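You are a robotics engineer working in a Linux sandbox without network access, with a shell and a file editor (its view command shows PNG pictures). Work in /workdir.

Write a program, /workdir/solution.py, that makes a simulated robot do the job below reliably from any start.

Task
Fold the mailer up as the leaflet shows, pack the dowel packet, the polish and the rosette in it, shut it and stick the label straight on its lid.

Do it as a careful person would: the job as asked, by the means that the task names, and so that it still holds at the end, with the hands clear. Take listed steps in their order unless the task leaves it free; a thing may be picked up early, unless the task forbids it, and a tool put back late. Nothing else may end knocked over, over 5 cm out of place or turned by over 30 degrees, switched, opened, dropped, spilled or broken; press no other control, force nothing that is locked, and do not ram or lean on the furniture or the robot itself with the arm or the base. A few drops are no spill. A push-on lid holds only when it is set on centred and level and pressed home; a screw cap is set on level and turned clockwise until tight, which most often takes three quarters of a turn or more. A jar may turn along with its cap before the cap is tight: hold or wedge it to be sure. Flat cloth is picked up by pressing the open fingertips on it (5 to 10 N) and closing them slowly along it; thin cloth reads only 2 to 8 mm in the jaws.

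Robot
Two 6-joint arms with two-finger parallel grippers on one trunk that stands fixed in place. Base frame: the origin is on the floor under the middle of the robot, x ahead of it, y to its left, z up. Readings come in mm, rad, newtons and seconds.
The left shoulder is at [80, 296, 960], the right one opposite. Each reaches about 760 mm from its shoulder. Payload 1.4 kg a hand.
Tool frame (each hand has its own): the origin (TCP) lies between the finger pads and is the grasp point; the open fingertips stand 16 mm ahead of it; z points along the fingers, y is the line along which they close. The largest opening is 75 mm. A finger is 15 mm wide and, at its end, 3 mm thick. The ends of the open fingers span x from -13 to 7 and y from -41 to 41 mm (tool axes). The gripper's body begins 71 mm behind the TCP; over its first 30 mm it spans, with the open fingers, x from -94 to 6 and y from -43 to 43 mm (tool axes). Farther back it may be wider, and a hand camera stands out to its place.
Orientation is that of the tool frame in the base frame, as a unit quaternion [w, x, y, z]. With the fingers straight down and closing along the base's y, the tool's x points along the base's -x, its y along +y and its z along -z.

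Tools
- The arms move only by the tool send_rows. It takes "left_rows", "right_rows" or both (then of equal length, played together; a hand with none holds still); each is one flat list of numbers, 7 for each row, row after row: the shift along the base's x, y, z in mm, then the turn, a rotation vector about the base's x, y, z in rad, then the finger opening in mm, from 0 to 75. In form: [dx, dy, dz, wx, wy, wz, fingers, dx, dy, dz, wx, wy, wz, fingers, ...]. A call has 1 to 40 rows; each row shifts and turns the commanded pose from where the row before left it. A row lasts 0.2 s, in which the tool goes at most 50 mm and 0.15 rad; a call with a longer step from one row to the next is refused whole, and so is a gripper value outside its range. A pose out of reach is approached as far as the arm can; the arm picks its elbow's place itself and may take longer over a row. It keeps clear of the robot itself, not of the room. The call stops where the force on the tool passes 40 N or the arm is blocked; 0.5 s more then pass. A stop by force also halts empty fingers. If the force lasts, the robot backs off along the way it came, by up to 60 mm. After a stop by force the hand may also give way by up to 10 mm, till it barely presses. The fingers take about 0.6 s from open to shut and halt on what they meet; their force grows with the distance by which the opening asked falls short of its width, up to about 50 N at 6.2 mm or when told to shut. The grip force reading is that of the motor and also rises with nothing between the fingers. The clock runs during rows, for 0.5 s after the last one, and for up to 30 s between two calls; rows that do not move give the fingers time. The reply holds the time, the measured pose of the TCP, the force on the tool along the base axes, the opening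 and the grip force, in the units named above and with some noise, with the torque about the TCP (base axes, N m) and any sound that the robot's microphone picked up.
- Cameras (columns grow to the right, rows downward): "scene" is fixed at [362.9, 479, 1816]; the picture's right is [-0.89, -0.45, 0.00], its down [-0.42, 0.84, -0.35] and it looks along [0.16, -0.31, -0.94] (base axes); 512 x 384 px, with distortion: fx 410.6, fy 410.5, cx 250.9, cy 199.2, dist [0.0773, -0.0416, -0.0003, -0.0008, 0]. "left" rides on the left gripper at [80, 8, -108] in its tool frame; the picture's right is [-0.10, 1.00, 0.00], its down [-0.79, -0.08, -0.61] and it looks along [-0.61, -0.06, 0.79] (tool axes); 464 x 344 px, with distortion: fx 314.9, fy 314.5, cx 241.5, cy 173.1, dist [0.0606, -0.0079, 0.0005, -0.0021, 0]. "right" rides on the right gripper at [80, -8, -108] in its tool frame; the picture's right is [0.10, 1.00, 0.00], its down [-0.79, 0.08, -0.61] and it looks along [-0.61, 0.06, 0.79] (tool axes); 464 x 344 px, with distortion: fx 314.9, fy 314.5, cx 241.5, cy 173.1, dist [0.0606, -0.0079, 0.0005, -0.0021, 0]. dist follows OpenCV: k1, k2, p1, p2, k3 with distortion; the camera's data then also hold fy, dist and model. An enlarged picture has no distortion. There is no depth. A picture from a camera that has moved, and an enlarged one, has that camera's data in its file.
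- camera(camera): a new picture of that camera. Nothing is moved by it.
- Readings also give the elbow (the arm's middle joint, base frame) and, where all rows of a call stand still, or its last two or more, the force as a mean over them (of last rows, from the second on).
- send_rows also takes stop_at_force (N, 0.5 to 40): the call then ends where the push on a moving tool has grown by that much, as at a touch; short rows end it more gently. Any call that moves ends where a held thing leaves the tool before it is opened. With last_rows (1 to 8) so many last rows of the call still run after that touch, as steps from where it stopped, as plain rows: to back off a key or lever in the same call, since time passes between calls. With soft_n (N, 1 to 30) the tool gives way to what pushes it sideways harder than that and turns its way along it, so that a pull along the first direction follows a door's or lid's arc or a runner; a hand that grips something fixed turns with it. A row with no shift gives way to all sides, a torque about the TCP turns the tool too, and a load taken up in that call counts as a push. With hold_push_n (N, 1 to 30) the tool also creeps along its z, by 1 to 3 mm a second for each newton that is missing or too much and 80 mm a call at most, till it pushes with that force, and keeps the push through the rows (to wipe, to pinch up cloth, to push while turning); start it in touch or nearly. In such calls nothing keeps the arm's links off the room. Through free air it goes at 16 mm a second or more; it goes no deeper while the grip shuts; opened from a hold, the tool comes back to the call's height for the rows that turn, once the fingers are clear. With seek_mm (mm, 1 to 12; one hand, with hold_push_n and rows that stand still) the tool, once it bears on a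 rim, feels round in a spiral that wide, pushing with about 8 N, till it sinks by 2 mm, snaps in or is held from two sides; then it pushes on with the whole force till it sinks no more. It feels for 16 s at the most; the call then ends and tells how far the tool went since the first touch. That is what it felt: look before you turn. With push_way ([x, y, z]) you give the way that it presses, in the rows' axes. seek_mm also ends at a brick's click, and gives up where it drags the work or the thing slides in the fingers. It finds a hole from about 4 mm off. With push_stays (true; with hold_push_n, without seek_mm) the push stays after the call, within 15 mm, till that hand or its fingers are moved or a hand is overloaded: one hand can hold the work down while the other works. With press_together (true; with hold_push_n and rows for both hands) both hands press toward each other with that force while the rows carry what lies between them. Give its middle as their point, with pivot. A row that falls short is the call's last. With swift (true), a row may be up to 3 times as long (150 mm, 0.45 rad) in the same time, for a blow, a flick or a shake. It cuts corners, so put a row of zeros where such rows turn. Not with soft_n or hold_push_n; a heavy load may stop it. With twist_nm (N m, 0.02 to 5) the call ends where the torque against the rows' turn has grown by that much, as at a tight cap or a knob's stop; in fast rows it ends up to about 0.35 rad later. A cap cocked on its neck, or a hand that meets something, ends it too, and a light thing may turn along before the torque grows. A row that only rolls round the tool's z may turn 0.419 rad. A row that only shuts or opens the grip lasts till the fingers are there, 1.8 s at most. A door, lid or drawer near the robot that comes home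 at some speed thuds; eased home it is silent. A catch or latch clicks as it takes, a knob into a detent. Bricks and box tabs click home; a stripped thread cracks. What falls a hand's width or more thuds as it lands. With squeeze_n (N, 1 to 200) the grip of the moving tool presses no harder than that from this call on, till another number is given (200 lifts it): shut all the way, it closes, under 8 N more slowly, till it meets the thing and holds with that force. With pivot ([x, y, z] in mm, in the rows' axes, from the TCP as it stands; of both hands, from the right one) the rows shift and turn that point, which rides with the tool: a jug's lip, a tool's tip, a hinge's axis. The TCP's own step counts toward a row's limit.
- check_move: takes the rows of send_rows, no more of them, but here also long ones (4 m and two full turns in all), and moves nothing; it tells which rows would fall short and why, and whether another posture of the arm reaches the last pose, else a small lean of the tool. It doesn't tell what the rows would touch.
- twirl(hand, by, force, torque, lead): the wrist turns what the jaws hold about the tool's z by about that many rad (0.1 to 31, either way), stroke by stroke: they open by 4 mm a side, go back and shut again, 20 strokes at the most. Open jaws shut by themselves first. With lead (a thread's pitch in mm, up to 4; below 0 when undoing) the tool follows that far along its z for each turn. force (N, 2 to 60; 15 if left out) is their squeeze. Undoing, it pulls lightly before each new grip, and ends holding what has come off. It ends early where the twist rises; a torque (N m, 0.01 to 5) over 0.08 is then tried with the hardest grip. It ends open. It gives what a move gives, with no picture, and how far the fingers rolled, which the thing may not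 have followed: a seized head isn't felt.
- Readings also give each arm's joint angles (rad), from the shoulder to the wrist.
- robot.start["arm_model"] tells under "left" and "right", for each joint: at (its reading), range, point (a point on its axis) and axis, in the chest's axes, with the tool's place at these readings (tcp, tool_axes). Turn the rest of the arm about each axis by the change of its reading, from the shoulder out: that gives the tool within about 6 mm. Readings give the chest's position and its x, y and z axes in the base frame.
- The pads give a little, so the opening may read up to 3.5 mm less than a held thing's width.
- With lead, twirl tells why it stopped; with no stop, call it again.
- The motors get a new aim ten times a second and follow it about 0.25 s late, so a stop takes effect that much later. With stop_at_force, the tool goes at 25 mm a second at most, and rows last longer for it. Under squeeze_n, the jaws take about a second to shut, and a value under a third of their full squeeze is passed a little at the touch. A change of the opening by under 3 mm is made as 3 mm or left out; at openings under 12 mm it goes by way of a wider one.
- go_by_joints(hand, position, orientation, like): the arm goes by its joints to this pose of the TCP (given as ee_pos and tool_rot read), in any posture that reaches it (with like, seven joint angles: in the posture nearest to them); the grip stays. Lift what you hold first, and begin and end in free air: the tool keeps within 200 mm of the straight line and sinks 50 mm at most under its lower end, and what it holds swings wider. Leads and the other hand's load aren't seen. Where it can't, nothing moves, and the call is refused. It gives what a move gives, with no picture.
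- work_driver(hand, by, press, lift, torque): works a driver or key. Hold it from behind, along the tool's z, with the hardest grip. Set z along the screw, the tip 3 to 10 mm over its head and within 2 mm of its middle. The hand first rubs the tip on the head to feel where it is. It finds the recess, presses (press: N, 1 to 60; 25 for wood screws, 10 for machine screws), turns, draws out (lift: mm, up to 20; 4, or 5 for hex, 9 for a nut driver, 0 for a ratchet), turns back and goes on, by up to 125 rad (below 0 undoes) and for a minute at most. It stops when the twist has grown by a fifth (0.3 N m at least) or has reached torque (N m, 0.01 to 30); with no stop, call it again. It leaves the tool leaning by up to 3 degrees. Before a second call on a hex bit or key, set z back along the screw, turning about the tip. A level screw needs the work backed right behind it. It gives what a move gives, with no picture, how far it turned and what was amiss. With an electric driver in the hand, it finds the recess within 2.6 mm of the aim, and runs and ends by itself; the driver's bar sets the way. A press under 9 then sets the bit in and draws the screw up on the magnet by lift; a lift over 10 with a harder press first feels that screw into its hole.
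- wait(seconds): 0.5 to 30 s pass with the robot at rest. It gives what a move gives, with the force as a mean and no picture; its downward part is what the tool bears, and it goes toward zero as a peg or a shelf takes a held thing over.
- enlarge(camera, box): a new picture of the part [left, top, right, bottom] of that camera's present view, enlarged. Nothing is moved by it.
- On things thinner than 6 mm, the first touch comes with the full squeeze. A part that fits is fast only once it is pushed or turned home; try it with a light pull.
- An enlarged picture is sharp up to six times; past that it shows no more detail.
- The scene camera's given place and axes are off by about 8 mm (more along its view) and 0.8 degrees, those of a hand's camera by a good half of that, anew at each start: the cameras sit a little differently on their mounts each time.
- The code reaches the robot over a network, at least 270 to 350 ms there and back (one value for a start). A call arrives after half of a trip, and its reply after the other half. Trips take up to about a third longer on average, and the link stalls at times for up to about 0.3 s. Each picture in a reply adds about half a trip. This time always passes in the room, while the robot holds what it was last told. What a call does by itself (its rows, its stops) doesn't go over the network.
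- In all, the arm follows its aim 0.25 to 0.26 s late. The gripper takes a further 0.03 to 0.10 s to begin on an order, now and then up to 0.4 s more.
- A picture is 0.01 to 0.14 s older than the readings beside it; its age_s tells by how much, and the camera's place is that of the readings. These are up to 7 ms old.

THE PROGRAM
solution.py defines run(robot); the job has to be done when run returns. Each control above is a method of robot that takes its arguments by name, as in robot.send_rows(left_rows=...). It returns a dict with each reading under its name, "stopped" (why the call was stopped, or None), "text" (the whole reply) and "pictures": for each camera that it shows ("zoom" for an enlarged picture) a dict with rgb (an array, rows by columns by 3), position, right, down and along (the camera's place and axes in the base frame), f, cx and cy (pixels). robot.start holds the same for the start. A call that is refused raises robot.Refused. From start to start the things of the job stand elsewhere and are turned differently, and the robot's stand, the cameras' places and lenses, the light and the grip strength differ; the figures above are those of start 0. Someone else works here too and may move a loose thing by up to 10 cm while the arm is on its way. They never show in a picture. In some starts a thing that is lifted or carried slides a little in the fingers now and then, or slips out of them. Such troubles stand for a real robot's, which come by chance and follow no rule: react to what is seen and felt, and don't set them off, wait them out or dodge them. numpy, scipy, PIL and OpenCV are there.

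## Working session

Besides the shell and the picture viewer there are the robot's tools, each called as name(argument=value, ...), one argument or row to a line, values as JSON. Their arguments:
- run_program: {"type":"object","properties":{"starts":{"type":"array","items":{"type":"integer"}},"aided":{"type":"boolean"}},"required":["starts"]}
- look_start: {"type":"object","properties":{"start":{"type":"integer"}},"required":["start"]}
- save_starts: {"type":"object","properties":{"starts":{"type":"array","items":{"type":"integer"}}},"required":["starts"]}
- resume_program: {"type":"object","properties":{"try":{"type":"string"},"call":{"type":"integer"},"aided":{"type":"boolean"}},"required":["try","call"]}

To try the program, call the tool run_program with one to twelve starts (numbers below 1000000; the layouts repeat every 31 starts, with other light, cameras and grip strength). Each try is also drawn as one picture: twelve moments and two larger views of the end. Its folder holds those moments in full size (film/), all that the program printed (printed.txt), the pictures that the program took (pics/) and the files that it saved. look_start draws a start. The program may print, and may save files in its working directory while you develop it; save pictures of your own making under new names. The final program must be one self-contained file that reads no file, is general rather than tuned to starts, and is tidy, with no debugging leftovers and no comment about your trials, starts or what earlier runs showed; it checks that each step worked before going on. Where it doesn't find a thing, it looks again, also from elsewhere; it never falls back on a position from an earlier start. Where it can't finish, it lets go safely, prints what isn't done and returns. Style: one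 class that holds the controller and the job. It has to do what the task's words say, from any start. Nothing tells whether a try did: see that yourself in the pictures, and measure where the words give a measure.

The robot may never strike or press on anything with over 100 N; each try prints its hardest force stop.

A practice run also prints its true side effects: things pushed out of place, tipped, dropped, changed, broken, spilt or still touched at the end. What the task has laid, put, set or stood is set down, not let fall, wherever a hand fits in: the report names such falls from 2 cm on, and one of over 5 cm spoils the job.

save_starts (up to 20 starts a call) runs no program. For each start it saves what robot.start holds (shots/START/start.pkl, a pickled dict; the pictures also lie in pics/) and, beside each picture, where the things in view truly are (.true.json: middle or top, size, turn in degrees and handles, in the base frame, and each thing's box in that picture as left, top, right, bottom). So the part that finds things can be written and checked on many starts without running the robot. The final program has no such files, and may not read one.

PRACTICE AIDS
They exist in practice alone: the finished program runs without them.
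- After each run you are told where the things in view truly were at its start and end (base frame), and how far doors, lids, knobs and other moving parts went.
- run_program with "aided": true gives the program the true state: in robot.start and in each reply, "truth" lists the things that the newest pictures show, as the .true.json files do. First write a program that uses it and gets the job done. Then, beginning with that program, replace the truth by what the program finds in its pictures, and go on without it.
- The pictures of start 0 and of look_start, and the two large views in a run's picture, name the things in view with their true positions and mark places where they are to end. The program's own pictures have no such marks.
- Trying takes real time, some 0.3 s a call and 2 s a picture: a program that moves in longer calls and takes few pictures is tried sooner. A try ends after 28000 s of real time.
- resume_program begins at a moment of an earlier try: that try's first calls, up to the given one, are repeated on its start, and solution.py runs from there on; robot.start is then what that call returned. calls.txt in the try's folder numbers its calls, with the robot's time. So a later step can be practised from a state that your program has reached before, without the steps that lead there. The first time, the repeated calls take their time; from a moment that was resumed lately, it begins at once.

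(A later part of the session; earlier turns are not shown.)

```bash
cd /workdir/dev && cat src/50_plan.py src/60_fold.py
```

```text
    # ---------------------------------------------------------------- planning

    def lay_out(self, angles, script, choices, areas=()):
        """All the ways of a piece of work, one for each (drawback, settings), and all holds for the other hand."""
        ways = [script(*settings) for _, *settings in choices]
        cards = [card_points({**angles, **s["folds"]}) for s in ways[0]]
        work = {key: np.array([[s[key] for s in way] for way in ways], float) for key in ("tip", "R", "opening", "force")}
        return dict(work, settings=choices, ways=ways, cards=[cKDTree(card) for card in cards],
                    cost=np.array([choice[0] for choice in choices], float), holds=areas and self.holds(areas, cards))

    @staticmethod
    def holds(areas, cards, count=4000):
        """Ways to press on one of some areas (x and y limits, height, drawback), clear of the moving card."""
        rng = np.random.default_rng(1)
        opening = rng.choice((0.0, 36.0, 62.0), count)
        angles = rng.uniform((0, -58, -180), (360, 58, 180), (count, 3))
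        angles[opening > 0, 2] = 0
        Rs = Rotation.from_euler("ZYZ", angles, degrees=True).as_matrix() @ DOWN
        area, half = np.array(areas, float)[rng.integers(len(areas), size=count)], np.abs(Rs[:, :2, 1].T * opening / 2).T
        low, high = np.sort(area[:, :4].reshape(-1, 2, 2)).transpose(2, 0, 1) + [half, -half]
        tips = np.c_[low + rng.random((count, 2)) * (high - low), area[:, 4] + [sole(R) for R in Rs]]
        holds = dict(tip=np.stack([tips, tips + 10 * Z - 35 * Rs[..., 2]], 1), R=np.stack([Rs, Rs], 1),
                     opening=np.c_[opening, opening], cost=np.abs(angles[:, 1]) / 15 + area[:, 5] + 2 * (opening == 0))
        swept = cKDTree(np.unique(np.concatenate(cards).round(), axis=0))
        local = HAND[:, :3] + np.multiply.outer(opening / 2, HAND[:, 3])[..., None] * Y
        balls = holds["tip"][:, :, None] + (local @ Rs.transpose(0, 2, 1))[:, None]
        gap = swept.query(balls, distance_upper_bound=80)[0] - CARD / 2 + TOUCH[:len(HAND)] - HAND[:, 4]
        moving = [card[np.abs(card - cards[0]).max(1) > 1] for card in cards]
        moving = cKDTree(np.concatenate(moving + [cards[0][cards[0][:, 2] > area[:, 4].max() + 6]]))
        fingers = moving.query(balls[:, :, :22], distance_upper_bound=40)[0] - HAND[:22, 4]
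        k = np.flatnonzero((gap.min((1, 2)) > 4) & (fingers.min((1, 2)) > 5) & (high >= low).all(1))[:400]
        return dict({key: value[k] for key, value in holds.items()}, cards=[swept, swept])

    def rate(self, hand, options, place):
        """The options that this hand can do at a place: their numbers, their room to spare and the arm's balls."""
        M, origin = box_frame(place)
        q, slack = self.solve(hand, origin + options["tip"] @ M.T, M @ options["R"])
        k = np.flatnonzero(slack.min(1) > 0.07)
        balls = self.balls(hand, q[k], options["opening"][k])
        spare = 80 * slack[k].min(1)
        for i, card in enumerate(options["cards"]):
            spare = np.minimum(spare, self.gaps(balls[:, i], card, place, touch=TOUCH).min(1))
        return k[spare > 3], spare[spare > 3], balls[spare > 3]

    def choose(self, work, place, hands=SIDES):
        """The best hand, way and hold for a piece of work at a place, or None."""
        holds, best, (M, origin) = work["holds"], None, box_frame(place)
        for hand in hands:
            k, spare, balls = self.rate(hand, work, place)
            if len(k) and holds:
                j, free, others = self.rate(OTHER[hand], holds, place)
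                free = np.minimum(free, origin[0] + holds["tip"][j, 0] @ M[0] - self.edge - 5)
                if not len(j):
                    continue
                first = np.argsort(holds["cost"][j] - np.minimum(free, 15))[:200]
                j, free, others = j[first], free[first], others[first]
            for i in np.argsort(work["cost"][k] - np.minimum(spare, 15))[:12]:
                plan = dict(settings=work["settings"][k[i]], hand=hand, way=work["ways"][k[i]], hold=None,
                            score=min(spare[i], 15) - work["cost"][k[i]])
                if best and plan["score"] < best["score"]:
                    break
                if holds:
                    path = balls[i]
                    apart = cdist(others[:, 0].reshape(-1, 3), path.reshape(-1, 3)) - np.tile(RADII, len(path))
                    apart = np.minimum((apart.min(1).reshape(len(j), -1) - RADII).min(1) - 10, free)
                    twist = cross(work["tip"][k[i]] - holds["tip"][j, :1], work["force"][k[i]])[..., 2]
                    strain = np.abs(twist).max(1) / (60 + 4.5 * holds["opening"][j, 0])
                    scores = np.minimum(apart, 15) - 15 - holds["cost"][j] - 14 * np.maximum(strain - 0.3, 0)
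                    scores[(apart < 3) | (strain > 1.3)] = -np.inf
                    h = j[scores.argmax()]
                    plan["hold"] = [stop(tip, holds["R"][h, 0], holds["opening"][h, 0]) for tip in holds["tip"][h]]
                    plan["strain"] = strain[scores.argmax()]
                    plan["score"] += scores.max()
                if plan["score"] > (best["score"] if best else -np.inf):
                    best = plan
        return best

    def handles(self):
        """Grips by which the mailer can be slid: a press on its base, the raised front wall's notch, or that wall."""
        angle = self.angles["front wall"]
        if angle < 14:
            return [stop(vec(0, y, CARD + 3), None) for y in (0, -75)]
        if angle < 60:
            notch = PANELS["front wall"]["hinge"] + turn(X, -angle) @ vec(0, -46.5, 0)
            return [stop(notch + R @ vec(-7, 0, 8), R, 17) for roll, pitch in product((0, -16, 16), (-18, 0, 18))
                    for R in [turn(Y, roll) @ turn(X, pitch) @ tool_axes(-Z, X)]]
        return [stop(vec(x, -51.6, 36), turn(Y, lean) @ pusher(Y, 0, 0, flip), 24) for flip in SIDES.values()
                for x, lean in ((-30, 0), (30, 25), (-30, -25))]

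    def handle_pose(self, hand, grip, Ms, origins):
        tips = origins + Ms @ grip["tip"]
        return tips, reaching(self.chain[hand]["foot"], tips) if grip["R"] is None else Ms @ grip["R"]

    def routes(self):
        """All places to which the mailer can be slid, what that costs, and a function that gives the legs there."""
        axes = [self.place[i] + step * np.arange(np.floor((low - self.place[i]) / step), (high - self.place[i]) / step + 1)
                for i, (low, high, step) in enumerate([(self.edge - 20, 580, 15), (-130, 440, 15)])]
        axes.append(self.place[2] + 7.5 * np.arange(48))
        cells = np.stack(np.meshgrid(*axes, indexing="ij"), -1)
        shape, cells = cells.shape[:3], cells.reshape(-1, 3)
        start = np.abs(cells - self.place).sum(1).argmin()
        Ms, origins = Rotation.from_euler("z", cells[:, 2:], degrees=True).as_matrix(), cells * [1, 1, 0] + TABLE * Z

        card = card_points(self.angles)
        balance = Ms[:, 0] @ card.mean(0) + origins[:, 0] - self.edge
        clearance = np.minimum(balance - 20, 30)
        rim = np.concatenate([PANELS[name]["rim"] @ R.T + t for name, (R, t) in panel_frames(self.angles).items()])
        for point in rim[np.unique(np.round(rim / 20), axis=0, return_index=True)[1]]:
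            points = Ms @ point + origins
            clearance = np.minimum(clearance, self.clearance(points) - 3)
        valid = np.flatnonzero(clearance >= min(10, clearance[start] - 2))

        tree, edges = cKDTree(card), []
        modes = [(hand, grip) for hand, grip in product(SIDES, self.handles())
                 if grip["R"] is None or (tree.query(grip["tip"] + HAND[22:, :3] @ grip["R"].T)[0] > HAND[22:, 4] + 6).all()]
        size, number = len(cells), np.arange(len(cells)).reshape(shape)
        for m, (hand, grip) in enumerate(modes, 1):
            q, slack = self.solve(hand, *self.handle_pose(hand, grip, Ms[valid], origins[valid]))
            k = (slack > 0.08) & ((grip["R"] is not None) | (cells[valid, 2] == cells[start, 2]))
            k &= (grip["R"] is not None) | (origins[valid, 0] + Ms[valid, 0] @ grip["tip"] > self.edge + 15)
            k[k] = self.gaps(self.balls(hand, q[k], grip["opening"]), touch=TOUCH).min(1) > 5
            usable = np.zeros(size, bool)
            usable[valid[k]] = True
            here = valid[k]
            edges += [(here, here + m * size, np.full(len(here), 300.0 + m)), (here + m * size, here, np.ones(len(here)))]
            for step in product((-1, 0, 1), repeat=3):
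                there = np.roll(number, step, (0, 1, 2)).ravel()[here]
                ok = usable[there] & (np.abs(cells[there] - cells[here])[:, :2].max(1) < 16) & any(step)
                weight = np.linalg.norm(np.multiply(step, (15, 15, 20))) * (1 + (30 - clearance[there[ok]]) / 10)
                edges.append((here[ok] + m * size, there[ok] + m * size, weight))
        a, b, weight = (np.concatenate(part) for part in zip(*edges))
        cost, previous = dijkstra(csr_matrix((weight, (a, b)), ((len(modes) + 1) * size,) * 2), indices=start,
                                  return_predecessors=True)
        k = np.flatnonzero(np.isfinite(cost[:size]) & (clearance > 14) & (balance > 50))

        def first_leg(i):
            nodes = [k[i]]
            if k[i] == start:
                return None
            while nodes[0] != start:
                nodes.insert(0, previous[nodes[0]])
            nodes = np.array(nodes[1:])
            end = np.flatnonzero(nodes < size)[0]
            path = cells[nodes[:end] % size]
            path[:, 2] = np.unwrap(path[:, 2], period=360)
            return *modes[nodes[0] // size - 1], path

        return cells[k], cost[k] + 15 * (30 - clearance[k]), first_leg

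    def best_place(self, works, places, costs):
        """The number of the place that suits the first piece of work and as many of the next as can be."""
        pool = self.rng.permutation(len(places))[:2500]
        Ms = Rotation.from_euler("z", places[pool, 2:], degrees=True).as_matrix()
        origins, ease, going = places[pool] * [1, 1, 0] + TABLE * Z, -costs[pool] / 1500, np.ones(len(pool), bool)
        for work in works:
            few, best = self.rng.permutation(len(work["ways"]))[:40], np.zeros(len(pool))
            tips, Rs = work["tip"][few, 1::3], work["R"][few, 1::3]
            for hand in SIDES:
                slack = self.solve(hand, origins[going, None, None] + np.einsum("pij,wsj->pwsi", Ms[going], tips),
                                   Ms[going, None, None] @ Rs)[1].min(2)
                best[going] = np.maximum(best[going], np.clip(slack - 0.05, 0, 0.2).sum(1))
            going &= best > 0
            ease += going * (2 + np.minimum(best, 2) / 2)
        tried, best = [], (0, None)
        for i in pool[np.argsort(-ease)]:
            if len(tried) >= (40 if best[0] > 50 * len(works) else 120):
                break
            if any(np.abs(np.r_[places[i, :2] - p[:2], 3 * wrap(places[i, 2] - p[2])]).max() < 25 for p in tried):
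                continue
            tried.append(places[i])
            total = -costs[i] / 150
            for n, work in enumerate(works):
                plan = total + 75 * (len(works) - n) > best[0] and self.choose(work, places[i])
                if not plan:
                    break
                total += 60 + plan["score"]
            if total > best[0]:
                best = total, i
        self.note("best", best[0], len(works), len(tried))
        return best[1]

    # ---------------------------------------------------------------- the ways of the fingers

    @staticmethod
    def base_area(xs=(-70, 70), ys=(-36, 36)):
        return [(*xs, *ys, CARD, 0)]

    @staticmethod
    def side_areas(angles):
        """Where the side walls can be held down: flat on the table, or on their tops once they are rolled."""
        return [(s * inner, s * outer, -38, 38, z, drawback) for side, s in SIDES.items()
                for inner, outer, z, drawback, ready in [(103, 140, CARD, 2, angles[f"{side} outer wall"] < 4),
                                                         (158, 190, CARD, 3, angles[f"{side} outer wall"] < 4),
                                                         (87, 92.4, 56, 1, angles[f"{side} inner wall"] > 80)] if ready]

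    def scoop_work(self, angles, name):
        """The pad of an open finger catches the far edge of a row of flat panels and lifts them round a crease."""
        panel = PANELS[name]
        push, reach = -panel["out"], ROWS[name][1]

        def script(across, lean, flip):
            R = pusher(push, 5, lean, flip)
            hinge = (panel["hinge"] + across * panel["axis"] + flip * 35 * R[:, 1]) * [1, 1, 0] + sole(R, 70) * Z
            way = [stop(hinge - (reach + 5) * push + height * Z, R, 70) for height in (40, 0)]
            for angle in np.linspace(0, 40, 6):
                tipped = turn(panel["axis"], angle)
                force = tipped @ (5 * push + (angle > 0) * panel["moment"] / reach * Z)
                way.append(stop(hinge - reach * tipped @ push, R, 70, {name: angle}, force))
            return way

        choices = [(abs(lean) / 8, *rest, lean, flip) for *rest, lean, flip in
                   product((-27, 27), (-24, -12, 0, 12, 24), (1, -1))]
        return self.lay_out(angles, script, choices, self.base_area())

    def notch_work(self, angles):
        """The fingers spread in the front wall's notch and lift the wall."""
        hinge = PANELS["front wall"]["hinge"]

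        def script(share, lean, flip):
            R = pusher(X, 0, lean, flip)
            way = [stop(vec(0, -105, height), R) for height in (40, 0)]
            for angle in np.linspace(0, 54, 7):
                tipped = turn(X, -angle)
                grip = hinge + tipped @ (-46 * Y)
                held = turn(X, -share * angle)
                way.append(stop(grip + held @ vec(0, -6.4, -1.5), held @ R, 18, {"front wall": angle},
                                tipped @ Z * min(angle / 8, 1) * PANELS["front wall"]["moment"] / 46))
            return way

        choices = [(10 * (0.6 - share) + abs(lean) / 3, share, lean, flip)
                   for share, lean, flip in product((0.6, 0.4, 0.2), (-2, -8, -15), (1, -1))]
        return self.lay_out(angles, script, choices, self.base_area(ys=(-30, 15)))

    @staticmethod
    def swing_way(angles, name, top, across, tilts, lean, flip):
        """The shut fingers go under the end of a raised row of panels and push it round its first crease."""
        panel, rest, (face, reach) = PANELS[name], angles[name], ROWS[name]
        point, way = (panel["hinge"] + across * panel["axis"] + (reach - 13) * panel["out"]) * [1, 1, 0], []
        for angle in rest + (top - rest) * np.linspace(0, 1, 11) ** 1.2:
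            R = pusher(-panel["out"], np.interp(angle, (45, 130), tilts), lean, flip)
            push = spring(name, rest, angle) / (reach - 10)
            folds = {**bowed(angles, PANELS[face]["chain"][:-2], point, push), name: angle}
            tip, normal = touching({**angles, **folds}, face, point, R, 0)
            tip[2] = max(tip[2], 1.5 + sole(R))
            way.append(stop(tip, R, 0, folds, push * normal))
        first = way[0]
        outside = first["tip"] + np.interp(rest, (15, 60), (26, 14)) * panel["out"] + 14 * max(-cos(rest), 0) * Z
        return [stop(outside + 45 * Z + 8 * panel["out"], first["R"]), stop(outside, first["R"])] + way

    def swing_work(self, angles, name, top):
        areas = self.side_areas(angles) if top > 130 else self.base_area(ys=(-36, 2))
        offsets = (-75, -30, 30, 75) if name == "front wall" else (-45, 0, 45)
        choices = [(abs(lean) / 10 + abs(tilts[0] - 45) / 5, across, tilts, lean, flip) for across, tilts, lean, flip in
                   product(offsets, ((45, 45), (45, 20), (35, 0)), (-35, -15, 0, 15, 35), (1, -1))]
        return self.lay_out(angles, lambda *settings: self.swing_way(angles, name, top, *settings), choices, areas)

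    def pinch_work(self, angles, name, top):
        """One finger sweeps an ear or a wing round, and the two then pinch it toward the panel that it hangs on."""
        panel, rest = PANELS[name], angles[name]
        axes, shift = panel_frames(angles)[panel["parent"]]
        out, inward = axes @ panel["out"], axes[:, 2]
        up = cross(out, inward) * np.sign(cross(out, inward)[2])
        root = vec(panel["hinge"][0], {"front wall": -74, "back wall": 74, "lid": 150}[panel["parent"]], 0)

        def script(reach, slope, lean, flip):
            point, way = root + reach * panel["out"], []
            for angle in np.r_[np.linspace(min(rest, 100), 125, 7), (125 + top) / 2, top]:
                R = tool_axes(-out * cos(slope) - up * sin(slope), flip * inward)
                R = turn(cross(up, inward), np.interp(angle, (70, 125), (0, lean))) @ R
                pad, normal = touching({**angles, name: angle}, name, point, R, flip)
                other = touching(angles, panel["parent"], (pad - shift) @ axes * [1, 1, 0], R, -flip)[0]
                opening = (pad - other) @ inward / abs(R[:, 1] @ inward) + np.interp(angle, (0, 90, 125), (45, 12, 0))
                force = normal * spring(name, rest, angle) / reach * (angle <= 125)
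                way.append(stop(pad - flip * opening / 2 * R[:, 1], R, opening, {name: angle}, force))
            first = way[0]
            outside = first["tip"] + 12 * (out * sin(rest) - inward * cos(rest))
            return [stop(outside - back * first["R"][:, 2], first["R"], first["opening"]) for back in (55, 0)] + way

        choices = [((29 - reach) / 2 + abs(slope - 45) / 15 + lean / 6, reach, slope, lean, flip)
                   for reach, slope, lean, flip in product((29, 22), (30, 40, 45, 55, 70), (0, 12), (1, -1))]
        return self.lay_out(angles, script, choices, self.base_area() + self.side_areas(angles))

    def tuck_work(self, angles, top):
        """The jaws grip the tuck by a corner and turn it about its crease."""
        def script(side, slant, flip):
            R = tool_axes(vec(-side * sin(slant), -cos(slant), 0), flip * Z)
            tip, way = vec(side * 48, 222, CARD / 2), []
            for angle in np.linspace(angles["tuck"], top, 7):
                frames = panel_frames({**angles, "tuck": angle})
                way.append(stop(frames["tuck"][0] @ tip + frames["tuck"][1], frames["tuck"][0] @ R, 0, {"tuck": angle}))
            first = way[0]
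            return [stop(first["tip"] - back * first["R"][:, 2], first["R"], 36) for back in (60, 0)] + way

        choices = [(abs(slant - 60) / 15, side, slant, flip)
                   for side, slant, flip in product((1, -1), (30, 45, 60, 70, 80), (1, -1))]
        return self.lay_out(angles, script, choices, self.base_area() + self.side_areas(angles))

    def roll_work(self, angles, side):
        """The fingers raise a side wall, push its inner part over and down, and pinch the double wall together."""
        s, (outer, top, inner) = SIDES[side], (f"{side} {part}" for part in ("outer wall", "wall top", "inner wall"))
        push = -s * X

        def script(across, tilt, lean, flip):
            way = self.swing_way(angles, outer, 88, across, (tilt, -20), lean, flip)
            way = way[:3] + way[3::2]
            point, rolled = vec(s * 189, way[-1]["tip"][1], 0), angles[top] + angles[inner]
            for angle in np.linspace(min(rolled, 100), 125, 6):
                folds = {outer: 90, top: min(angle, 90), inner: max(angle - 90, 0)}
                R = pusher(push, 12, lean, flip)
                pad, normal = touching({**angles, **folds}, inner, point, R, flip)
                opening = np.interp(angle, (0, 90, 125), (40, 56, 44))
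                way.append(stop(pad - flip * opening / 2 * R[:, 1], R, opening, folds,
                                normal * spring(top, rolled / 2, max(angle, rolled + 5)) / 38))
            for angle, opening, x, z in ((60, 30, 81, 20), (90, 14, 89, 17)):
                way.append(stop(vec(s * x, point[1], z), pusher(push, 0, lean, flip), opening, {**folds, inner: angle}))
            return way

        choices = [(abs(lean) / 10 + (45 - tilt) / 5, s * y, tilt, lean, flip) for y, tilt, lean, flip in
                   product((-12, 0, 12), (45, 35), (-30, -15, 0, 15, 30), (1, -1))]
        return self.lay_out(angles, script, choices, self.base_area((-10 * s, -70 * s)))
```

```bash
cd /workdir/dev && cat src/70_do.py src/80_job.py src/45_inspect.py
```

```text
    # ---------------------------------------------------------------- working on the card

    def at(self, tip, R=None, opening=None, force=None, **_):
        """A stop for a move, from its values in the box's frame."""
        M, origin = box_frame(self.place)
        pushes = force is not None and force.any()
        return origin + M @ tip, None if R is None else M @ R, opening, M @ force if pushes else None

    def tip(self, hand):
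        M, origin = box_frame(self.place)
        return (self.pose(hand)[0] - origin) @ M

    def touch_down(self, hand, tip):
        """Lower the fingers till they bear on what lies at about this place; tells how much higher they are."""
        self.move(hand, self.at(tip + 8 * Z), step=12, exact=3)
        self.move(hand, self.at(tip + 3 * Z), exact=1.2)
        self.move(hand, self.at(tip, force=-3 * Z), self.at(tip, force=-5 * Z))
        self.st(hand, "touch")
        return (self.tip(hand)[2] - tip[2]) * Z

    def hold_down(self, hand, hold, force=12.0):
        tip = hold[0]["tip"]
        self.go(hand, *self.at(**hold[1])[:3])
        self.move(hand, self.at(tip + 5 * Z), step=12, exact=2.5)
        self.move(hand, self.at(tip), *(self.at(tip, force=-share * force * Z) for share in (0.3, 0.6, 1)), step=6)

    def lift_off(self, hand, hold):
        self.move(hand, self.at(hold[0]["tip"] + 4 * Z), self.at(**hold[1]), step=12)

    def follow(self, hand, way, most=3.0):
        """Go along a way stop by stop, adding up to so much to the planned push to stay on it."""
        extra = 0 * Z
        for s in way + way[-1:]:
            if self.move(hand, self.at(**{**s, "force": s["force"] + extra}), step=12)["stopped"]:
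                break
            self.st(hand, f"{[round(a) for a in s['folds'].values()]} plan {s['force'].round(1)} extra {extra.round(1)}")
            J = box_frame(self.place)[0].T @ self.true_pose(hand, self.aim[hand])[2][:3]
            extra = extra + 0.7 * np.linalg.solve(J / STIFFNESS @ J.T + 0.3 * np.eye(3), s["tip"] - self.tip(hand))
            extra *= min(1, most / np.linalg.norm(extra))

    def swing(self, hand, way):
        self.move(hand, self.at(**way[1]), step=12, exact=1.5)
        self.follow(hand, way[2:])
        self.peek()
        self.retrace(hand, way)

    def retrace(self, hand, way):
        """Go back along a way, so that the card springs back gently."""
        self.move(hand, *(self.at(**{**s, "force": None}) for s in way[-2::-1]), step=25)

    def scoop(self, hand, way):
        lift = self.touch_down(hand, way[1]["tip"])
        way = [{**s, "tip": s["tip"] + lift} for s in way]
        self.move(hand, self.at(way[2]["tip"], force=1.3 * way[2]["force"] - 3 * Z), step=3, rest=2)
        self.st(hand, "loaded")
        self.move(hand, *(self.at(**s) for s in way[2:]), step=5, rest=2)
        self.st(hand, "up")
        self.peek()
        self.move(hand, self.at(way[-1]["tip"]), self.at(way[-1]["tip"] - 25 * unit(way[2]["force"])), step=8)

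    def lift_by_notch(self, hand, way):
        tip = way[1]["tip"] + self.touch_down(hand, way[1]["tip"])
        self.look(hand, (170, 110, 310, 215))
        self.move(hand, self.at(tip, None, way[2]["opening"], vec(0, 1.5, -4)), step=3, rest=2)
        self.st(hand, "spread")
        self.look(hand, (170, 110, 310, 215))
        lift = (self.tip(hand)[2] - way[1]["tip"][2]) * Z
        way = [{**s, "tip": s["tip"] + lift} for s in way]
        self.follow(hand, way[3:])
        self.look(hand, (170, 110, 310, 215))
        self.peek()
        self.move(hand, *(self.at(**{**s, "force": None}) for s in way[-2:4:-1]))
        self.move(hand, (None, None, 0), rest=1)
        self.move(hand, self.at(self.tip(hand) + vec(0, -25, 25)))

    def carry_out(self, plan, action):
        """One hand holds the card down while the other works."""
        hand, hold = plan["hand"], plan["hold"]
        self.note("plan", hand, plan["settings"], plan["score"], hold[0]["tip"], hold[0]["R"][:, 2], hold[0]["R"][:, 1], hold[0]["opening"], plan["strain"])
        self.park(hand)
        self.hold_down(OTHER[hand], hold)
        self.st(OTHER[hand], "hold")
        self.go(hand, *self.at(**plan["way"][0])[:3])
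        self.refine(hand)
        action(hand, plan["way"])
        self.lift_off(OTHER[hand], hold)

    def slide(self, hand, grip, path):
        """Take the mailer by a handle and slide it through a row of places."""
        def pose(place):
            return self.handle_pose(hand, grip, *box_frame(place))

        self.park(OTHER[hand])
        tip, R = pose(self.place)
        pressed, spread = grip["R"] is None, 0 < grip["opening"] < 20
        free, held = (0, grip["opening"]) if spread else (grip["opening"], 0)
        self.go(hand, tip - 45 * R[:, 2], R, free)
        self.refine(hand)
        path = uniform_filter1d(np.r_[[self.place], path[1:], path[-1:]], 3, axis=0, mode="nearest")
        self.move(hand, pose(self.place), step=12, exact=None if pressed else 1.2)
        self.move(hand, (*pose(self.place), held, -6 * Z if pressed else None), rest=1)
        self.st(hand, "taken")
        for first in range(1, len(path), 4):
            if spread and self.width(hand) > held - 0.6 or not spread and not pressed and self.width(hand) < 0.8:
                break
            stops = []
            for place in path[first:first + 4]:
                ahead = unit(pose(place)[0] - pose(self.place)[0] + 1e-6)
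                stops.append((*pose(place), held, 3 * ahead - 6 * Z if pressed else None))
                self.place = place
            self.move(hand, *stops, step=10)
            self.st(hand, "slid")
        tip, R = self.pose(hand)
        self.place = self.place + (tip - pose(self.place)[0]) * [1, 1, 0]
        self.move(hand, (tip, None, free), rest=1)
        self.move(hand, (tip - 45 * R[:, 2],))

    # ---------------------------------------------------------------- the job

    def next_fold(self, angles):
        """The fold that comes next: its name, its work, its action, what may come of it and what should."""
        def end_height(name):
            face, reach = ROWS[name]
            R, t = panel_frames(angles)[face]
            return (R @ ((PANELS[name]["hinge"] + reach * PANELS[name]["out"]) * [1, 1, 0]) + t)[2]

        name = "back wall"
        if angles[name] < 83:
            if end_height(name) < 8:
                return ("lift the lid", lambda: self.scoop_work(angles, name), self.scoop,
                        {name: (0, 6, 12), "lid": (0, 6, 12, 18)}, {"lid": 6})
            return ("raise the back wall", lambda: self.swing_work(angles, name, 166), self.swing,
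                    {name: range(0, 110, 6), "lid": (0, 8, 16, 28)}, {name: sprung(166)})
        name = "front wall"
        if angles[name] < 83:
            if end_height(name) < 6:
                return ("lift the front wall", lambda: self.notch_work(angles), self.lift_by_notch,
                        {name: range(0, 30, 5)}, {name: 13})
            top = 85 if angles[name] < 33 else 166
            return ("raise the front wall", lambda: self.swing_work(angles, name, top), self.swing,
                    {name: range(0, 110, 6)}, {name: sprung(top)})
        return None

    def relocate(self, works):
        """Slide the mailer to where the first of these pieces of work can be done, and as many more as can be."""
        target = None
        for _ in range(7):
            places, costs, first_leg = self.routes()
            if target is None:
                i = self.best_place(works, places, costs)
                if i is None:
                    raise Failure("there is no place at which the hands reach the mailer")
                target = places[i]
            offsets = np.c_[places[:, :2] - target[:2], 3 * wrap(places[:, 2] - target[2])]
            leg = first_leg(np.linalg.norm(offsets, axis=1).argmin())
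            self.note("target", target, leg and (leg[0], len(leg[2]), leg[2][-1]))
            if leg is None:
                target = None
                continue
            self.slide(*leg)
            self.check()
            if np.linalg.norm(np.r_[self.place[:2] - target[:2], 3 * wrap(self.place[2] - target[2])]) < 30:
                plan, target = self.choose(works[0], self.place), None
                if plan:
                    return plan
        raise Failure("the mailer could not be slid to where the hands reach it")

    def fold_once(self):
        """Make the next fold and see what came of it; tells its name, or None if all are made."""
        fold = self.next_fold(self.angles)
        if fold is None:
            return None
        name, lay_out, action, outcomes, aim = fold
        works = [lay_out()]
        plan = self.choose(works[0], self.place)
        self.note("fold", name, plan and plan["score"])
        if plan is None or plan["score"] < -12:
            angles = {**self.angles, **aim}
            while len(works) < 4 and (fold := self.next_fold(angles)):
                works.append(fold[1]())
                angles = {**angles, **fold[4]}
            plan = self.relocate(works)
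            self.mark("relocated")
        self.carry_out(plan, action)
        self.angles = {**self.angles, **aim}
        self.check(guesses(**outcomes))
        self.mark(name)
        return name

    # ---------------------------------------------------------------- inspecting the folds

    def likeness(self, pic, angles):
        """How well the mailer, folded so, explains a picture's edges and its card-coloured parts."""
        M, origin = box_frame(self.place)
        eye, R, frames = (pic["at"] - origin) @ M, M.T @ pic["R"], panel_frames(angles)
        if "card" not in pic:
            uv = np.argwhere(pic["hidden"][::6, ::6] == 0)[:, ::-1] * 6.0
            _, red, yellow = self.tints(pic)
            pic["card"] = rays(uv, pic), sample(np.clip(np.minimum(red / 0.08, yellow / 0.12), 0, 1), uv) - 0.5
        _, _, uv, out, bare = self.outline(pic, eye, R, frames)
        step = self.steps(pic, uv, out, bare, 2)[1].max(1)
        edges = np.clip(step / np.where(bare, 20, 10), 0, 1) - 0.55
        return edges.sum() + 0.6 * pic["card"][1][cast(eye, pic["card"][0] @ M, frames)[0] >= 0].sum()

    def viewpoints(self, names, hands):
        """Hands and postures from which these flaps show their angles well, the best first."""
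        M, origin = box_frame(self.place)
        frames, groups = panel_frames(self.angles), {True: [], False: []}
        for name, (R, t) in frames.items():
            rim = PANELS[name]["rim"][::3] @ R.T + t
            groups[bool(set(PANELS[name]["chain"]) & set(names))].append(np.c_[rim, np.tile(R[:, 2], (len(rim), 1))])
        anchor = np.concatenate(groups[False])
        flaps, found = np.concatenate(groups[True] or [anchor]), []
        liking = (0, 1, 1, 0.3) if names else (0, 0.5, 0.9, 1)
        for hand in hands:
            q, eyes, Rs = self.views(hand, origin + M @ flaps[:, :3].mean(0), 40, (250, 430), 2000)
            eyes, Rs = (eyes - origin) @ M, M.T @ Rs
            sights = flaps[:, :3] - eyes[:, None]
            facing = np.abs(dot(unit(sights), flaps[:, 3:]))
            worth = self.in_view(hand, flaps[:, :3], eyes, Rs) * np.interp(facing, (0.2, 0.4, 0.75, 1), liking)
            worth *= np.interp(np.linalg.norm(sights, axis=-1), (250, 500), (1, 0.4))
            worth *= (0.3 + np.minimum(self.in_view(hand, anchor[:, :3], eyes, Rs).mean(1), 0.7))[:, None]
            other = self.balls(OTHER[hand], self.links(OTHER[hand]), self.width(OTHER[hand]))
            for i in np.argsort(-worth.mean(1))[:25]:
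                lines = (eyes[i] + np.multiply.outer(np.linspace(0.2, 1, 9), sights[i])) @ M.T + origin
                clear = (cdist(lines.reshape(-1, 3), other) > RADII + 10).all(1).reshape(9, -1).all(0)
                clear &= cast(eyes[i], sights[i], frames)[1] > 0.96
                found.append(((worth[i] * clear).mean() - 0.03 * np.abs(q[i] - self.aim[hand]).max(), hand, q[i]))
        return [view[1:] for view in sorted(found, key=lambda view: -view[0])]

    def inspect(self, guesses=({},), hands=SIDES):
        """Look at the mailer with a hand's camera; take its place, and its folds from the likeliest of the guesses."""
        names, tried = list(guesses[0]), []
        for hand, q in self.viewpoints(names, hands):
            if len(tried) == 4 or any(hand == h and np.abs(q - done).max() < 0.4 for h, done in tried):
                continue
            try:
                self.travel(hand, q)
            except Failure:
                continue
            tried.append((hand, q))
            if self.judge(self.look(hand), guesses):
                return
            if len(tried) == 2:
                self.find_again()
        raise Failure("the mailer cannot be made out")

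    def judge(self, pic, guesses):
        before, names = (self.place, self.angles), list(guesses[0])
        loose = {name: 1.5 for name, angle in self.angles.items() if abs(angle) > 3}
        fit = self.fit_edges(pic, (0.4, 0.002), (6, 2), reaches=(20, 12, 8, 5, 3, 2), without=names)
        if fit is not None and fit["hit"].mean() > 0.4:
            self.place = fit["place"]
        self.angles = max(({**self.angles, **guess} for guess in guesses), key=lambda angles: self.likeness(pic, angles))
        fit = self.fit_edges(pic, (0.4, 0.002), (3, 1), {**loose, **dict.fromkeys(names, 6)}, reaches=(8, 5, 3, 2, 2))
        if fit is not None:
            flaps = np.isin(fit["panel"], [i for i, n in enumerate(NAMES) if set(PANELS[n]["chain"]) & set(names)])
            self.note("judge", fit["hit"].mean() * 100, len(fit["hit"]), fit["hit"][flaps].sum(), flaps.sum())
            if fit["hit"].mean() > 0.55 and (not names or fit["hit"][flaps].sum() > max(8, 0.5 * flaps.sum())):
                self.place, self.angles = fit["place"], fit["angles"]
                return True
        self.place, self.angles = before
        return False

    def find_again(self):
        """Search the scene picture for the mailer, which is not where it was."""
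        self.park(*SIDES)
        pic, start = self.zoom(box_frame(self.place)[1], 800), self.place
        found = self.find_blank(pic, np.arange(-40, 41, 4) + start[2])
        if found is not None:
            self.place = found
            fit = self.fit_edges(pic, (0, 0), (15, 5))
            self.place = fit["place"] if fit is not None and fit["hit"].mean() > 0.4 else start

    def refine(self, hand):
        """Correct the mailer's place with the camera of the hand that is about to work on it."""
        fit = self.fit_edges(self.look(hand), (0.3, 0.0015), (3, 1), reaches=(14, 9, 6, 4, 3, 2))
        if fit is not None and fit["hit"].mean() > 0.5:
            self.note("refine", fit["place"] - self.place, fit["hit"].mean() * 100, len(fit["hit"]), fit["spread"][6:9])
            self.place = fit["place"]
```

```bash
cd /workdir/dev && cat src/30_vision.py src/40_find.py
```

```text
    # ---------------------------------------------------------------- pictures

    def camera_pose(self, hand, q, fix=None):
        fix = self.fix[hand] if fix is None else fix
        tip, R, _ = self.true_pose(hand, q, fix)
        place, axes = self.mount[hand]
        return tip + R @ (place + fix[12:15] - TIP), R @ axes @ exp(fix[15:18])

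    def scene_pose(self, fix=None):
        fix = self.scene_fix if fix is None else fix
        return self.lens["scene"]["position"] + fix[:3], camera_axes(self.lens["scene"]) @ exp(fix[3:])

    def look(self, hand=None, box=None):
        """A picture of a hand's camera or the scene's, with its calibrated pose and the parts that the robot hides."""
        name = hand or "scene"
        if box is None:
            pic = self.call("camera", camera=name)["pictures"][name]
        else:
            pic = self.call("enlarge", camera=name, box=[int(v) for v in box])["pictures"]["zoom"]
        pic["hand"], pic["q"] = hand, hand and self.links(hand)
        pic["at"], pic["R"] = self.camera_pose(hand, pic["q"]) if hand else self.scene_pose()
        pic["hidden"] = self.robot_mask(pic)
        rgb = cv2.GaussianBlur(pic["rgb"].astype(np.float32), (0, 0), 0.7)
        pic["warmth"], pic["light"] = 1.25 * rgb[..., 0] - rgb[..., 2], 100 * np.log(rgb.mean(2) + 20)
        return pic

    def zoom(self, point, width):
        """An enlarged scene picture that spans about this many mm round a point."""
        lens, (at, R) = self.lens["scene"], self.scene_pose()
        size = np.array(lens["rgb"].shape[1::-1])
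        half = size * np.clip(width * lens["f"] / np.linalg.norm(point - at) / size[0], 1 / 6, 1) / 2
        middle = np.clip(pixel((point - at) @ R, lens), half, size - half)
        return self.look(box=[*(middle - half), *(middle + half)])

    def robot_mask(self, pic):
        mask, own = np.zeros(pic["rgb"].shape[:2], np.uint8), pic["hand"]
        if own:
            fix, (place, axes) = self.fix[own], self.mount[own]
            profile = [(-8, 3, 17), (-28, 7, -11), (-53, 19, -41), (-92, 27, -58), (-92, 27, -65)]
            for s, pair in product((1, -1), zip(profile, profile[1:])):
                corners = [(x, s * (self.width(own) / 2 + y), z) for back, thick, z in pair
                           for x in (6, back) for y in (0, thick)]
                uv = pixel((corners - place - fix[12:15]) @ axes @ exp(fix[15:18]), pic)
                cv2.fillConvexPoly(mask, cv2.convexHull(uv.astype(np.int32)), 1)
            mask[int(pic["cy"] + 0.37 * pic["f"]):] = 1
            mask = cv2.dilate(mask, disc(7 if own in self.apex else 15))
        for hand in SIDES.keys() - {own}:
            d = (self.balls(hand, self.links(hand), self.width(hand)) - pic["at"]) @ pic["R"]
            for point, radius in zip(d, RADII + 6):
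                if point[2] > 0.5 * np.linalg.norm(point):
                    size = pic["f"] * radius * np.linalg.norm(point) / point[2] ** 2
                    cv2.circle(mask, tuple(int(v) for v in pixel(point, pic)), int(size), 1, -1)
        return mask

    def outline(self, pic, eye, R, frames):
        """The card's edges in view: panels, points, pixels, ways out in the picture, and whether no card is behind."""
        index, points, normals, faces = [], [], [], np.zeros((len(NAMES), 3))
        for name, (axes, shift) in frames.items():
            rim, side = PANELS[name]["rim"], np.sign((eye - shift) @ axes[:, 2] - CARD / 2)
            index.append(np.full(len(rim), NAMES.index(name)))
            points.append((rim + side * CARD / 2 * Z) @ axes.T + shift)
            normals.append(PANELS[name]["normals"] @ axes.T)
            faces[NAMES.index(name)] = side * axes[:, 2]
        index, P, N = np.concatenate(index), np.concatenate(points), np.concatenate(normals)
        d = (P - eye) @ R
        uv = pixel(d, pic)
        k = (d[:, 2] > 30) & (dot(unit(eye - P), faces[index]) > 0.12) & (sample(pic["hidden"], uv, 1) == 0)
        index, P, N, d, uv = index[k], P[k], N[k], d[k], uv[k]
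        inside = cast(eye, P - N - eye, frames)[0]
        behind, far = cast(eye, P + 1.2 * N - eye, frames)
        apart = (dot(faces[index], faces[behind]) < 0.9) | ((far - 1) * d[:, 2] > 8)
        k = (inside == index) & ((behind < 0) | apart & ((far - 1) * d[:, 2] > -4))
        along = pixel(d + 0.5 * cross(N, faces[index]) @ R, pic) - uv
        out = unit(along[:, ::-1] * [1, -1] + 1e-9)
        out *= np.sign(dot(pixel(d + 0.5 * N @ R, pic) - uv, out))[:, None]
        return index[k], P[k], uv[k], out[k], behind[k] < 0

    def steps(self, pic, uv, out, bare, reach):
        """How strong an edge the picture shows at each offset across the expected ones."""
        offsets = np.arange(-reach - 1, reach + 1.01, 0.5)
        across = uv[:, None] + offsets[:, None] * out[:, None]
        warmth, light = sample(pic["warmth"], across, np.nan), sample(pic["light"], across, np.nan)
        step = np.where(bare[:, None], warmth[:, :-4] - warmth[:, 4:], 0.6 * np.abs(light[:, :-4] - light[:, 4:]))
        return offsets[2:-2], np.nan_to_num(step) * (sample(pic["hidden"], across[:, 2:-2], 1) == 0)

    def fit_edges(self, pic, camera, shift=(0, 0), hinges=None, reaches=(12, 8, 5, 3, 2, 2), without=()):
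        """Fit the camera's pose, the mailer's place and some folds to a picture, each within its given spread."""
        hinges = hinges or {}
        spread = np.r_[np.repeat(camera, 3), shift[0], shift[0], shift[1], list(hinges.values())] + 1e-6
        x = np.zeros(len(spread))

        def state():
            place = self.place + x[6:9]
            angles = {**self.angles, **{name: self.angles[name] + a for name, a in zip(hinges, x[9:])}}
            M, origin = box_frame(place)
            return place, angles, (pic["at"] + pic["R"] @ x[:3] - origin) @ M, M.T @ pic["R"] @ exp(x[3:6])

        for reach in reaches:
            place, angles, eye, R = state()
            frames = {name: frame for name, frame in panel_frames(angles).items()
                      if not set(PANELS[name]["chain"]) & set(without)}
            index, P, uv, out, bare = self.outline(pic, eye, R, frames)
            offsets, step = self.steps(pic, uv, out, bare, reach)
            j = np.argmax(step * np.exp(-0.5 * (offsets / reach) ** 2), 1).clip(1, len(offsets) - 2)
            a, b, c = (step[np.arange(len(j)), j + i] for i in (-1, 0, 1))
            found = b > np.where(bare, 10, 4)
            if found.sum() < 15:
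                return None
            offset = offsets[j] + 0.5 * np.clip(0.5 * (a - c) / np.minimum(a - 2 * b + c, -1e-3), -1, 1)
            d = (P - eye) @ R
            moves = [-axis for axis in (X, Y, Z)] + [-cross(axis, d) for axis in (X, Y, Z)]
            moves += [*(box_frame(place)[0][:2] @ R), np.radians(cross(Z, P)) @ R]
            for name in hinges:
                (axes, t), rides = frames[name], np.array([name in PANELS[other]["chain"] for other in NAMES])
                swing = cross(axes @ PANELS[name]["axis"], P - axes @ PANELS[name]["hinge"] - t)
                moves.append(np.radians(swing) @ R * rides[index, None])
            J = np.stack([dot(pixel(d + 1e-5 * move, pic) - uv, out) / 1e-5 for move in moves], 1)
            change = np.zeros(len(x))
            for _ in range(6):
                e = offset - J @ change
                w = found * np.where(bare, 0.25, 0.1) / (1 + (e / max(0.4, reach / 5)) ** 2) / max(0.5, reach / 3) ** 2
                H = J.T @ (J * w[:, None])
                change = np.linalg.solve(H + np.diag(spread ** -2), J.T @ (w * offset) - x * spread ** -2)
            x += change
        place, angles, eye, R = state()
        return dict(place=place, angles=angles, eye=eye, R=R, H=H, panel=index, bare=bare,
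                    spread=np.sqrt(np.diag(np.linalg.inv(H + np.diag(spread ** -2)))),
                    hit=found & (np.abs(offset - J @ change) < np.maximum(1, 0.6 * pic["f"] / d[:, 2])))

    # ---------------------------------------------------------------- calibration

    def sight(self, pic):
        """Add a picture of the flat blank to the calibration's data."""
        fit = self.fit_edges(pic, (20, 0.08), reaches=(30, 20, 12, 8, 5, 3, 2, 2))
        if fit is None or fit["hit"].sum() < max(50, (0.7 if pic["hand"] else 0.4) * len(fit["hit"])):
            return False
        slack = np.repeat((0.5, 0.002) if pic["hand"] else (0.1, 1e-4), 3)
        spread = np.linalg.inv(fit["H"][:6, :6] + np.diag(np.repeat((1e-3, 10.0), 3))) + np.diag(slack ** 2)
        self.sightings.append(dict(hand=pic["hand"], q=pic["q"], eye=fit["eye"], R=fit["R"],
                                   weight=np.linalg.cholesky(np.linalg.inv(spread)).T))
        return True

    def find_apexes(self, hand, pics):
        """The two fingertips' pixels, from pictures in which card lies behind them."""
        image = np.max([pic["warmth"] for pic in pics], 0)
        place, axes = self.mount[hand]
        found = []
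        for s in (1, -1):
            point = vec(4, s * (self.width(hand) / 2 + 1.3), 16)
            u, v = pixel((point - place) @ axes, self.lens[hand]).astype(int)
            patch = cv2.resize(image[v - 30:v + 40, u - 30:u + 30], None, fx=4, fy=4, interpolation=cv2.INTER_CUBIC)
            dark = (patch < np.percentile(patch, [3, 60]).mean()).astype(np.uint8)
            _, labels, stats, _ = cv2.connectedComponentsWithStats(dark)
            ys, xs = np.nonzero(labels == 1 + np.argmax(stats[1:, cv2.CC_STAT_AREA]))
            top = ys < ys.min() + 10
            if ys.min() == 0 or np.ptp(xs[top]) > 50:
                return
            found.append((point, vec(u - 30 + (xs[top].mean() + 0.5) / 4 - 0.5, v - 30 + ys.min() / 4 - 0.5)))
        self.apex[hand] = found

    def calibrate(self):
        """Fit both arms' errors, the cameras' mounts and the blank's place to all sightings."""
        n = len(ARM_ERRORS)
        scale = np.r_[ARM_ERRORS, ARM_ERRORS, [9.0] * 3, [0.012] * 3, 100, 100, 30]
        usual = np.r_[ARM_USUAL, ARM_USUAL, np.zeros(6), self.place]

        def split(y):
            x = usual + y * scale
            return {"left": x[:n], "right": x[n:2 * n]}, x[2 * n:-3], x[-3:]

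        def misfit(y):
            fixes, scene_fix, place = split(y)
            (M, origin), out = box_frame(place), [y]
            for s in self.sightings:
                at, R = self.camera_pose(s["hand"], s["q"], fixes[s["hand"]]) if s["hand"] else self.scene_pose(scene_fix)
                e = s["weight"] @ np.r_[((at - origin) @ M - s["eye"]) @ s["R"], log(s["R"].T @ M.T @ R)]
                out.append(e / (1 + e @ e / 30) ** 0.25)
            for hand, found in self.apex.items():
                for point, uv in found:
                    d = (point - self.mount[hand][0] - fixes[hand][12:15]) @ self.mount[hand][1] @ exp(fixes[hand][15:18])
                    out.append((pixel(d, self.lens[hand]) - uv) / 0.4)
            return np.concatenate(out)

        start = (np.r_[self.fix["left"], self.fix["right"], self.scene_fix, self.place] - usual) / scale
        fit = least_squares(misfit, start, max_nfev=8, xtol=1e-3, ftol=1e-3)
        self.fix, self.scene_fix, self.place = split(fit.x)
        return fit.cost

    def views(self, hand, target, spread, distances, count=4000):
        """Random postures whose camera looks at about a point: joint angles, camera places and axes."""
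        place, axes = self.mount[hand]
        Rs = leaning(self.rng, 55, count)
        gaze = Rs @ axes @ unit(vec(0, -0.22, 1))
        eyes = target + self.rng.uniform(-spread, spread, (count, 3)) * [1, 1, 0]
        eyes -= gaze * self.rng.uniform(*distances, (count, 1))
        q, slack = self.solve(hand, eyes - Rs @ (place - TIP), Rs)
        k = np.flatnonzero((slack > 0.2) & (gaze[:, 2] < -0.5))
        k = k[self.gaps(self.balls(hand, q[k], self.grip[hand]), *self.surroundings(hand)).min(1) > 35]
        return q[k], eyes[k], Rs[k] @ axes

    def in_view(self, hand, points, eyes, Rs):
        """Which points fall into the part of the picture that is free of the fingers, for each of the views."""
        lens = self.lens[hand]
        d = (points - eyes[:, None]) @ Rs
        uv = pixel(d, lens)
        return (d[..., 2] > 60) & (uv > 10).all(-1) & (uv < (2 * lens["cx"] - 20, 1.1 * lens["cy"])).all(-1)

    def survey(self, hand, count=10):
        """Photograph the flat blank from varied postures of this hand, and calibrate."""
        M, origin = box_frame(self.place)
        rim = np.concatenate([panel["rim"][::3] for panel in PANELS.values()]) @ M.T + origin
        q, eyes, Rs = self.views(hand, origin + M @ BALANCE, 90, (230, 400))
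        seen = self.in_view(hand, rim, eyes, Rs) & (np.linalg.norm(rim - eyes[:, None], axis=-1) < 480)
        shares = seen.mean(1) * (Rs[:, 2, 2] < -0.6)
        k = np.flatnonzero(shares > min(0.3, 0.5 * shares.max()))[:8 * count]
        if len(k) < count:
            raise Failure(f"the {hand} camera cannot see the blank")
        q, scale, chosen = q[k], vec(2, 2, 1, 1, 1, 0.6), [np.argmax(shares[k])]
        while len(chosen) < count:
            chosen.append(np.argmax(cdist(q * scale, q[chosen] * scale).min(1)))
        pics, good = [], 0
        while chosen:
            nearest = min(chosen, key=lambda i: np.abs(q[i] - self.aim[hand]).max()) if pics else chosen[0]
            chosen.remove(nearest)
            self.travel(hand, q[nearest], 75)
            pics.append(self.look(hand))
            good += self.sight(pics[-1])
            if len(pics) in (1, 3):
                self.calibrate()
        self.find_apexes(hand, pics)
        cost = self.calibrate()
        return good, cost

    # ---------------------------------------------------------------- finding things

    def tints(self, pic):
        """How much lighter, redder and yellower than the table each pixel is."""
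        tone = np.log(cv2.GaussianBlur(pic["rgb"].astype(np.float32), (0, 0), 0.7) + 12)
        zone = GRID[::4, ::4]
        zone = zone[(np.abs(zone[..., 0] - max(self.edge, 330) - 170) < 160) & (np.abs(zone[..., 1] - 100) < 500)]
        uv = project(zone, pic)
        u, v = uv[(sample(pic["hidden"], uv, 1) == 0) & ((zone - pic["at"]) @ pic["R"][:, 2] > 50)].astype(int).T
        tones = tone[v, u] if len(u) > 20 else tone[pic["hidden"] == 0]
        r, g, b = np.moveaxis(tone - np.median(tones[tones.mean(1) <= np.percentile(tones.mean(1), 60)], 0), -1, 0)
        return (r + g + b) / 3, r - g, g - b

    def find_blank(self, pic, yaws=range(-180, 180, 4)):
        """The mailer's place, by its shape among all that is coloured like card."""
        _, red, yellow = self.tints(pic)
        card = np.clip(np.minimum(red / 0.08, yellow / 0.12), 0, 1) - 0.5
        view = sample(card * (pic["hidden"] == 0), project(GRID, pic)).astype(np.float32)
        points, best = card_points(self.angles) - BALANCE, (-1, None)
        sight = (MIDDLE if self.place is None else box_frame(self.place)[1]) - pic["at"]
        for yaw in yaws:
            shape, turned = np.zeros((161, 161), np.uint8), points @ turn(Z, yaw).T
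            shape[tuple(np.round(80 + (turned - np.outer(turned[:, 2], sight / sight[2]))[:, :2] / CELL).astype(int).T)] = 1
            shape = cv2.morphologyEx(shape, cv2.MORPH_CLOSE, disc(2))
            kernel = 2.5 * shape - 1.5 * cv2.dilate(shape, disc(5))
            scores = cv2.filter2D(view, -1, kernel / np.abs(kernel).sum(), borderType=cv2.BORDER_CONSTANT)
            if scores.max() > best[0]:
                middle = GRID.reshape(-1, 3)[scores.argmax()] - turn(Z, yaw) @ BALANCE
                best = scores.max(), vec(middle[0], middle[1], yaw)
        return best[1] if best[0] > 0.2 else None

    def card_mask(self, pic):
        M, origin = box_frame(self.place)
        mask = np.zeros(pic["hidden"].shape, np.uint8)
        for name, (R, t) in panel_frames(self.angles).items():
            points = (PANELS[name]["rim"] @ R.T + t) @ M.T + origin
            points = points[(points - pic["at"]) @ pic["R"][:, 2] > 30]
            if len(points) > 2:
                cv2.fillConvexPoly(mask, hull(project(points, pic)).astype(np.int32), 1)
        return cv2.dilate(mask, disc(int(8 * pic["f"] / np.linalg.norm(origin - pic["at"])) + 1))

    def find_table(self, pic):
        """The table's front edge and its right end: the first long straight steps out from the blank."""
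        light, red, yellow = self.tints(pic)
        plain = (np.hypot(red, yellow) < 0.2) & (pic["hidden"] == 0) & (self.card_mask(pic) == 0)
        view = sample(np.where(plain, light, np.nan), project(GRID, pic), np.nan)

        def first_step(rows, start):
            steps = np.ma.masked_invalid(rows[:-3] - rows[3:])
            sizes = np.where(steps.count(1) > 15, np.ma.median(np.abs(steps), 1).filled(0), 0)[:start]
            found = np.flatnonzero(sizes > 0.12)
            low = max(found[-1] - 5, 0) if len(found) else 0
            return low + np.argmax(sizes[low:low + 6]) + 1.5

        M, origin = box_frame(self.place)
        row, column = ((origin + M @ BALANCE - GRID[0, 0])[:2] / CELL).astype(int)
        front = first_step(view[:, 110:320], row)
        end = first_step(view[int(front) + 5:int(front) + 130].T, column - 60)
        self.edge, self.end = GRID[0, 0, :2] + CELL * vec(front, end)

    def find_label(self, pic):
        """The label's middle and the heading of its free end, where the barcode is; None if it is not in view."""
        light, red, yellow = self.tints(pic)
        paper = (light > 0.55) & (np.hypot(red, yellow) < 0.2) & (pic["hidden"] == 0)
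        best = (12, None)
        for contour in blobs(paper):
            points = hull(on_plane(hull(contour), pic, TABLE + FEEDER[2])[:, :2])
            middle, size, yaw = cv2.minAreaRect(points)
            misfit = np.linalg.norm(np.sort(size) - LABEL) + 50 * (1 - cv2.contourArea(points) / (np.prod(size) + 1))
            if misfit < best[0] and middle[0] > self.edge - 30:
                best = misfit, (vec(*middle, TABLE + FEEDER[2]), yaw + 90 * (size[0] < size[1]))
        if best[1] is None:
            return None
        middle, yaw = best[1]
        strip = block(26 * X, (20, 36, 0))[:, :2]
        ends = [sample(light, project(np.c_[strip, 0 * strip[:, 0]] @ turn(Z, a).T + middle, pic)).mean()
                for a in (yaw, yaw + 180)]
        return middle, wrap(yaw + 180 * np.argmin(ends))

    def find_things(self, pic):
        """The things to pack that lie on the table in this picture, by their colours and outlines."""
        light, red, yellow = self.tints(pic)
        free = (pic["hidden"] == 0) & (self.card_mask(pic) == 0)
        found = {}
        for contour in blobs(((red + yellow > 0.16) | (light > 0.55)) & free):
            seen, inside = hull(contour), filled(light.shape, contour)
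            middle = on_plane(np.argwhere(filled(light.shape, seen)).mean(0)[::-1], pic, TABLE + 9.5)
            coloured = inside & (red + yellow > 0.16)
            if not (self.edge < middle[0] < 850 and middle[1] > self.end and coloured.sum() > 0.3 * inside.sum()):
                continue
            hue = np.degrees(np.arctan2(yellow[coloured].mean(), red[coloured].mean()))
            white = (inside & (light > 0.8) & (red + yellow < 0.35)).sum() / inside.sum()
            name = "polish" if hue < 25 else "dowel packet" if hue > 66 or white > 0.15 else "rosette"
            for yaw in range(0, 180, 3) if THINGS[name][1] else [0]:
                points = block(middle, THINGS[name], yaw)
                model = hull(project(points, pic))
                shared = cv2.intersectConvexConvex(seen, model)[0]
                match = shared / (cv2.contourArea(seen) + cv2.contourArea(model) - shared)
                if match > found.get(name, {}).get("match", 0.6):
                    found[name] = dict(match=match, middle=middle, yaw=yaw, points=points, hue=hue, white=white)
        return found

    def find_clutter(self, pic):
        """Points over all else that stands on the table; what is large may be as tall as its outline allows."""
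        light, red, yellow = self.tints(pic)
        known = self.card_mask(pic) | pic["hidden"]
        for points in [thing["points"] for thing in self.things.values()] + [self.feeder] * (len(self.feeder) > 0):
            known |= cv2.dilate(filled(known.shape, hull(project(points, pic))).astype(np.uint8), disc(3))
        mask = (((np.hypot(red, yellow) > 0.15) | (light > 0.5)) & (known == 0)).astype(np.uint8)
        mask = cv2.morphologyEx(cv2.morphologyEx(mask, cv2.MORPH_CLOSE, disc(2)), cv2.MORPH_OPEN, disc(1))
        view = (sample(mask, project(GRID, pic)) > 0) & (GRID[..., 0] > self.edge + 12) & (GRID[..., 1] > self.end + 12)
        points = [np.zeros((0, 3))]
        for contour in blobs(view):
            column = GRID[::3, ::3][cv2.dilate(filled(view.shape, contour).astype(np.uint8), disc(1))[::3, ::3] > 0]
            points += [column + 10 * Z, column + 25 * Z]
            for z in range(40, 400, 15) if len(column) > 80 else ():
                column = column[sample(cv2.dilate(mask, disc(3)), project(column + z * Z, pic), 1) > 0]
                points.append(column + z * Z)
        self.clutter = np.concatenate(points)
        self.map_room()

    def note_label(self, found):
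        self.label = found
        self.feeder = block(found[0] - 43 * turn(Z, found[1]) @ X, FEEDER, found[1])
        self.feeder = np.r_[self.feeder, block(found[0], (*LABEL[::-1], 0), found[1]) + FEEDER[2] * Z]
```

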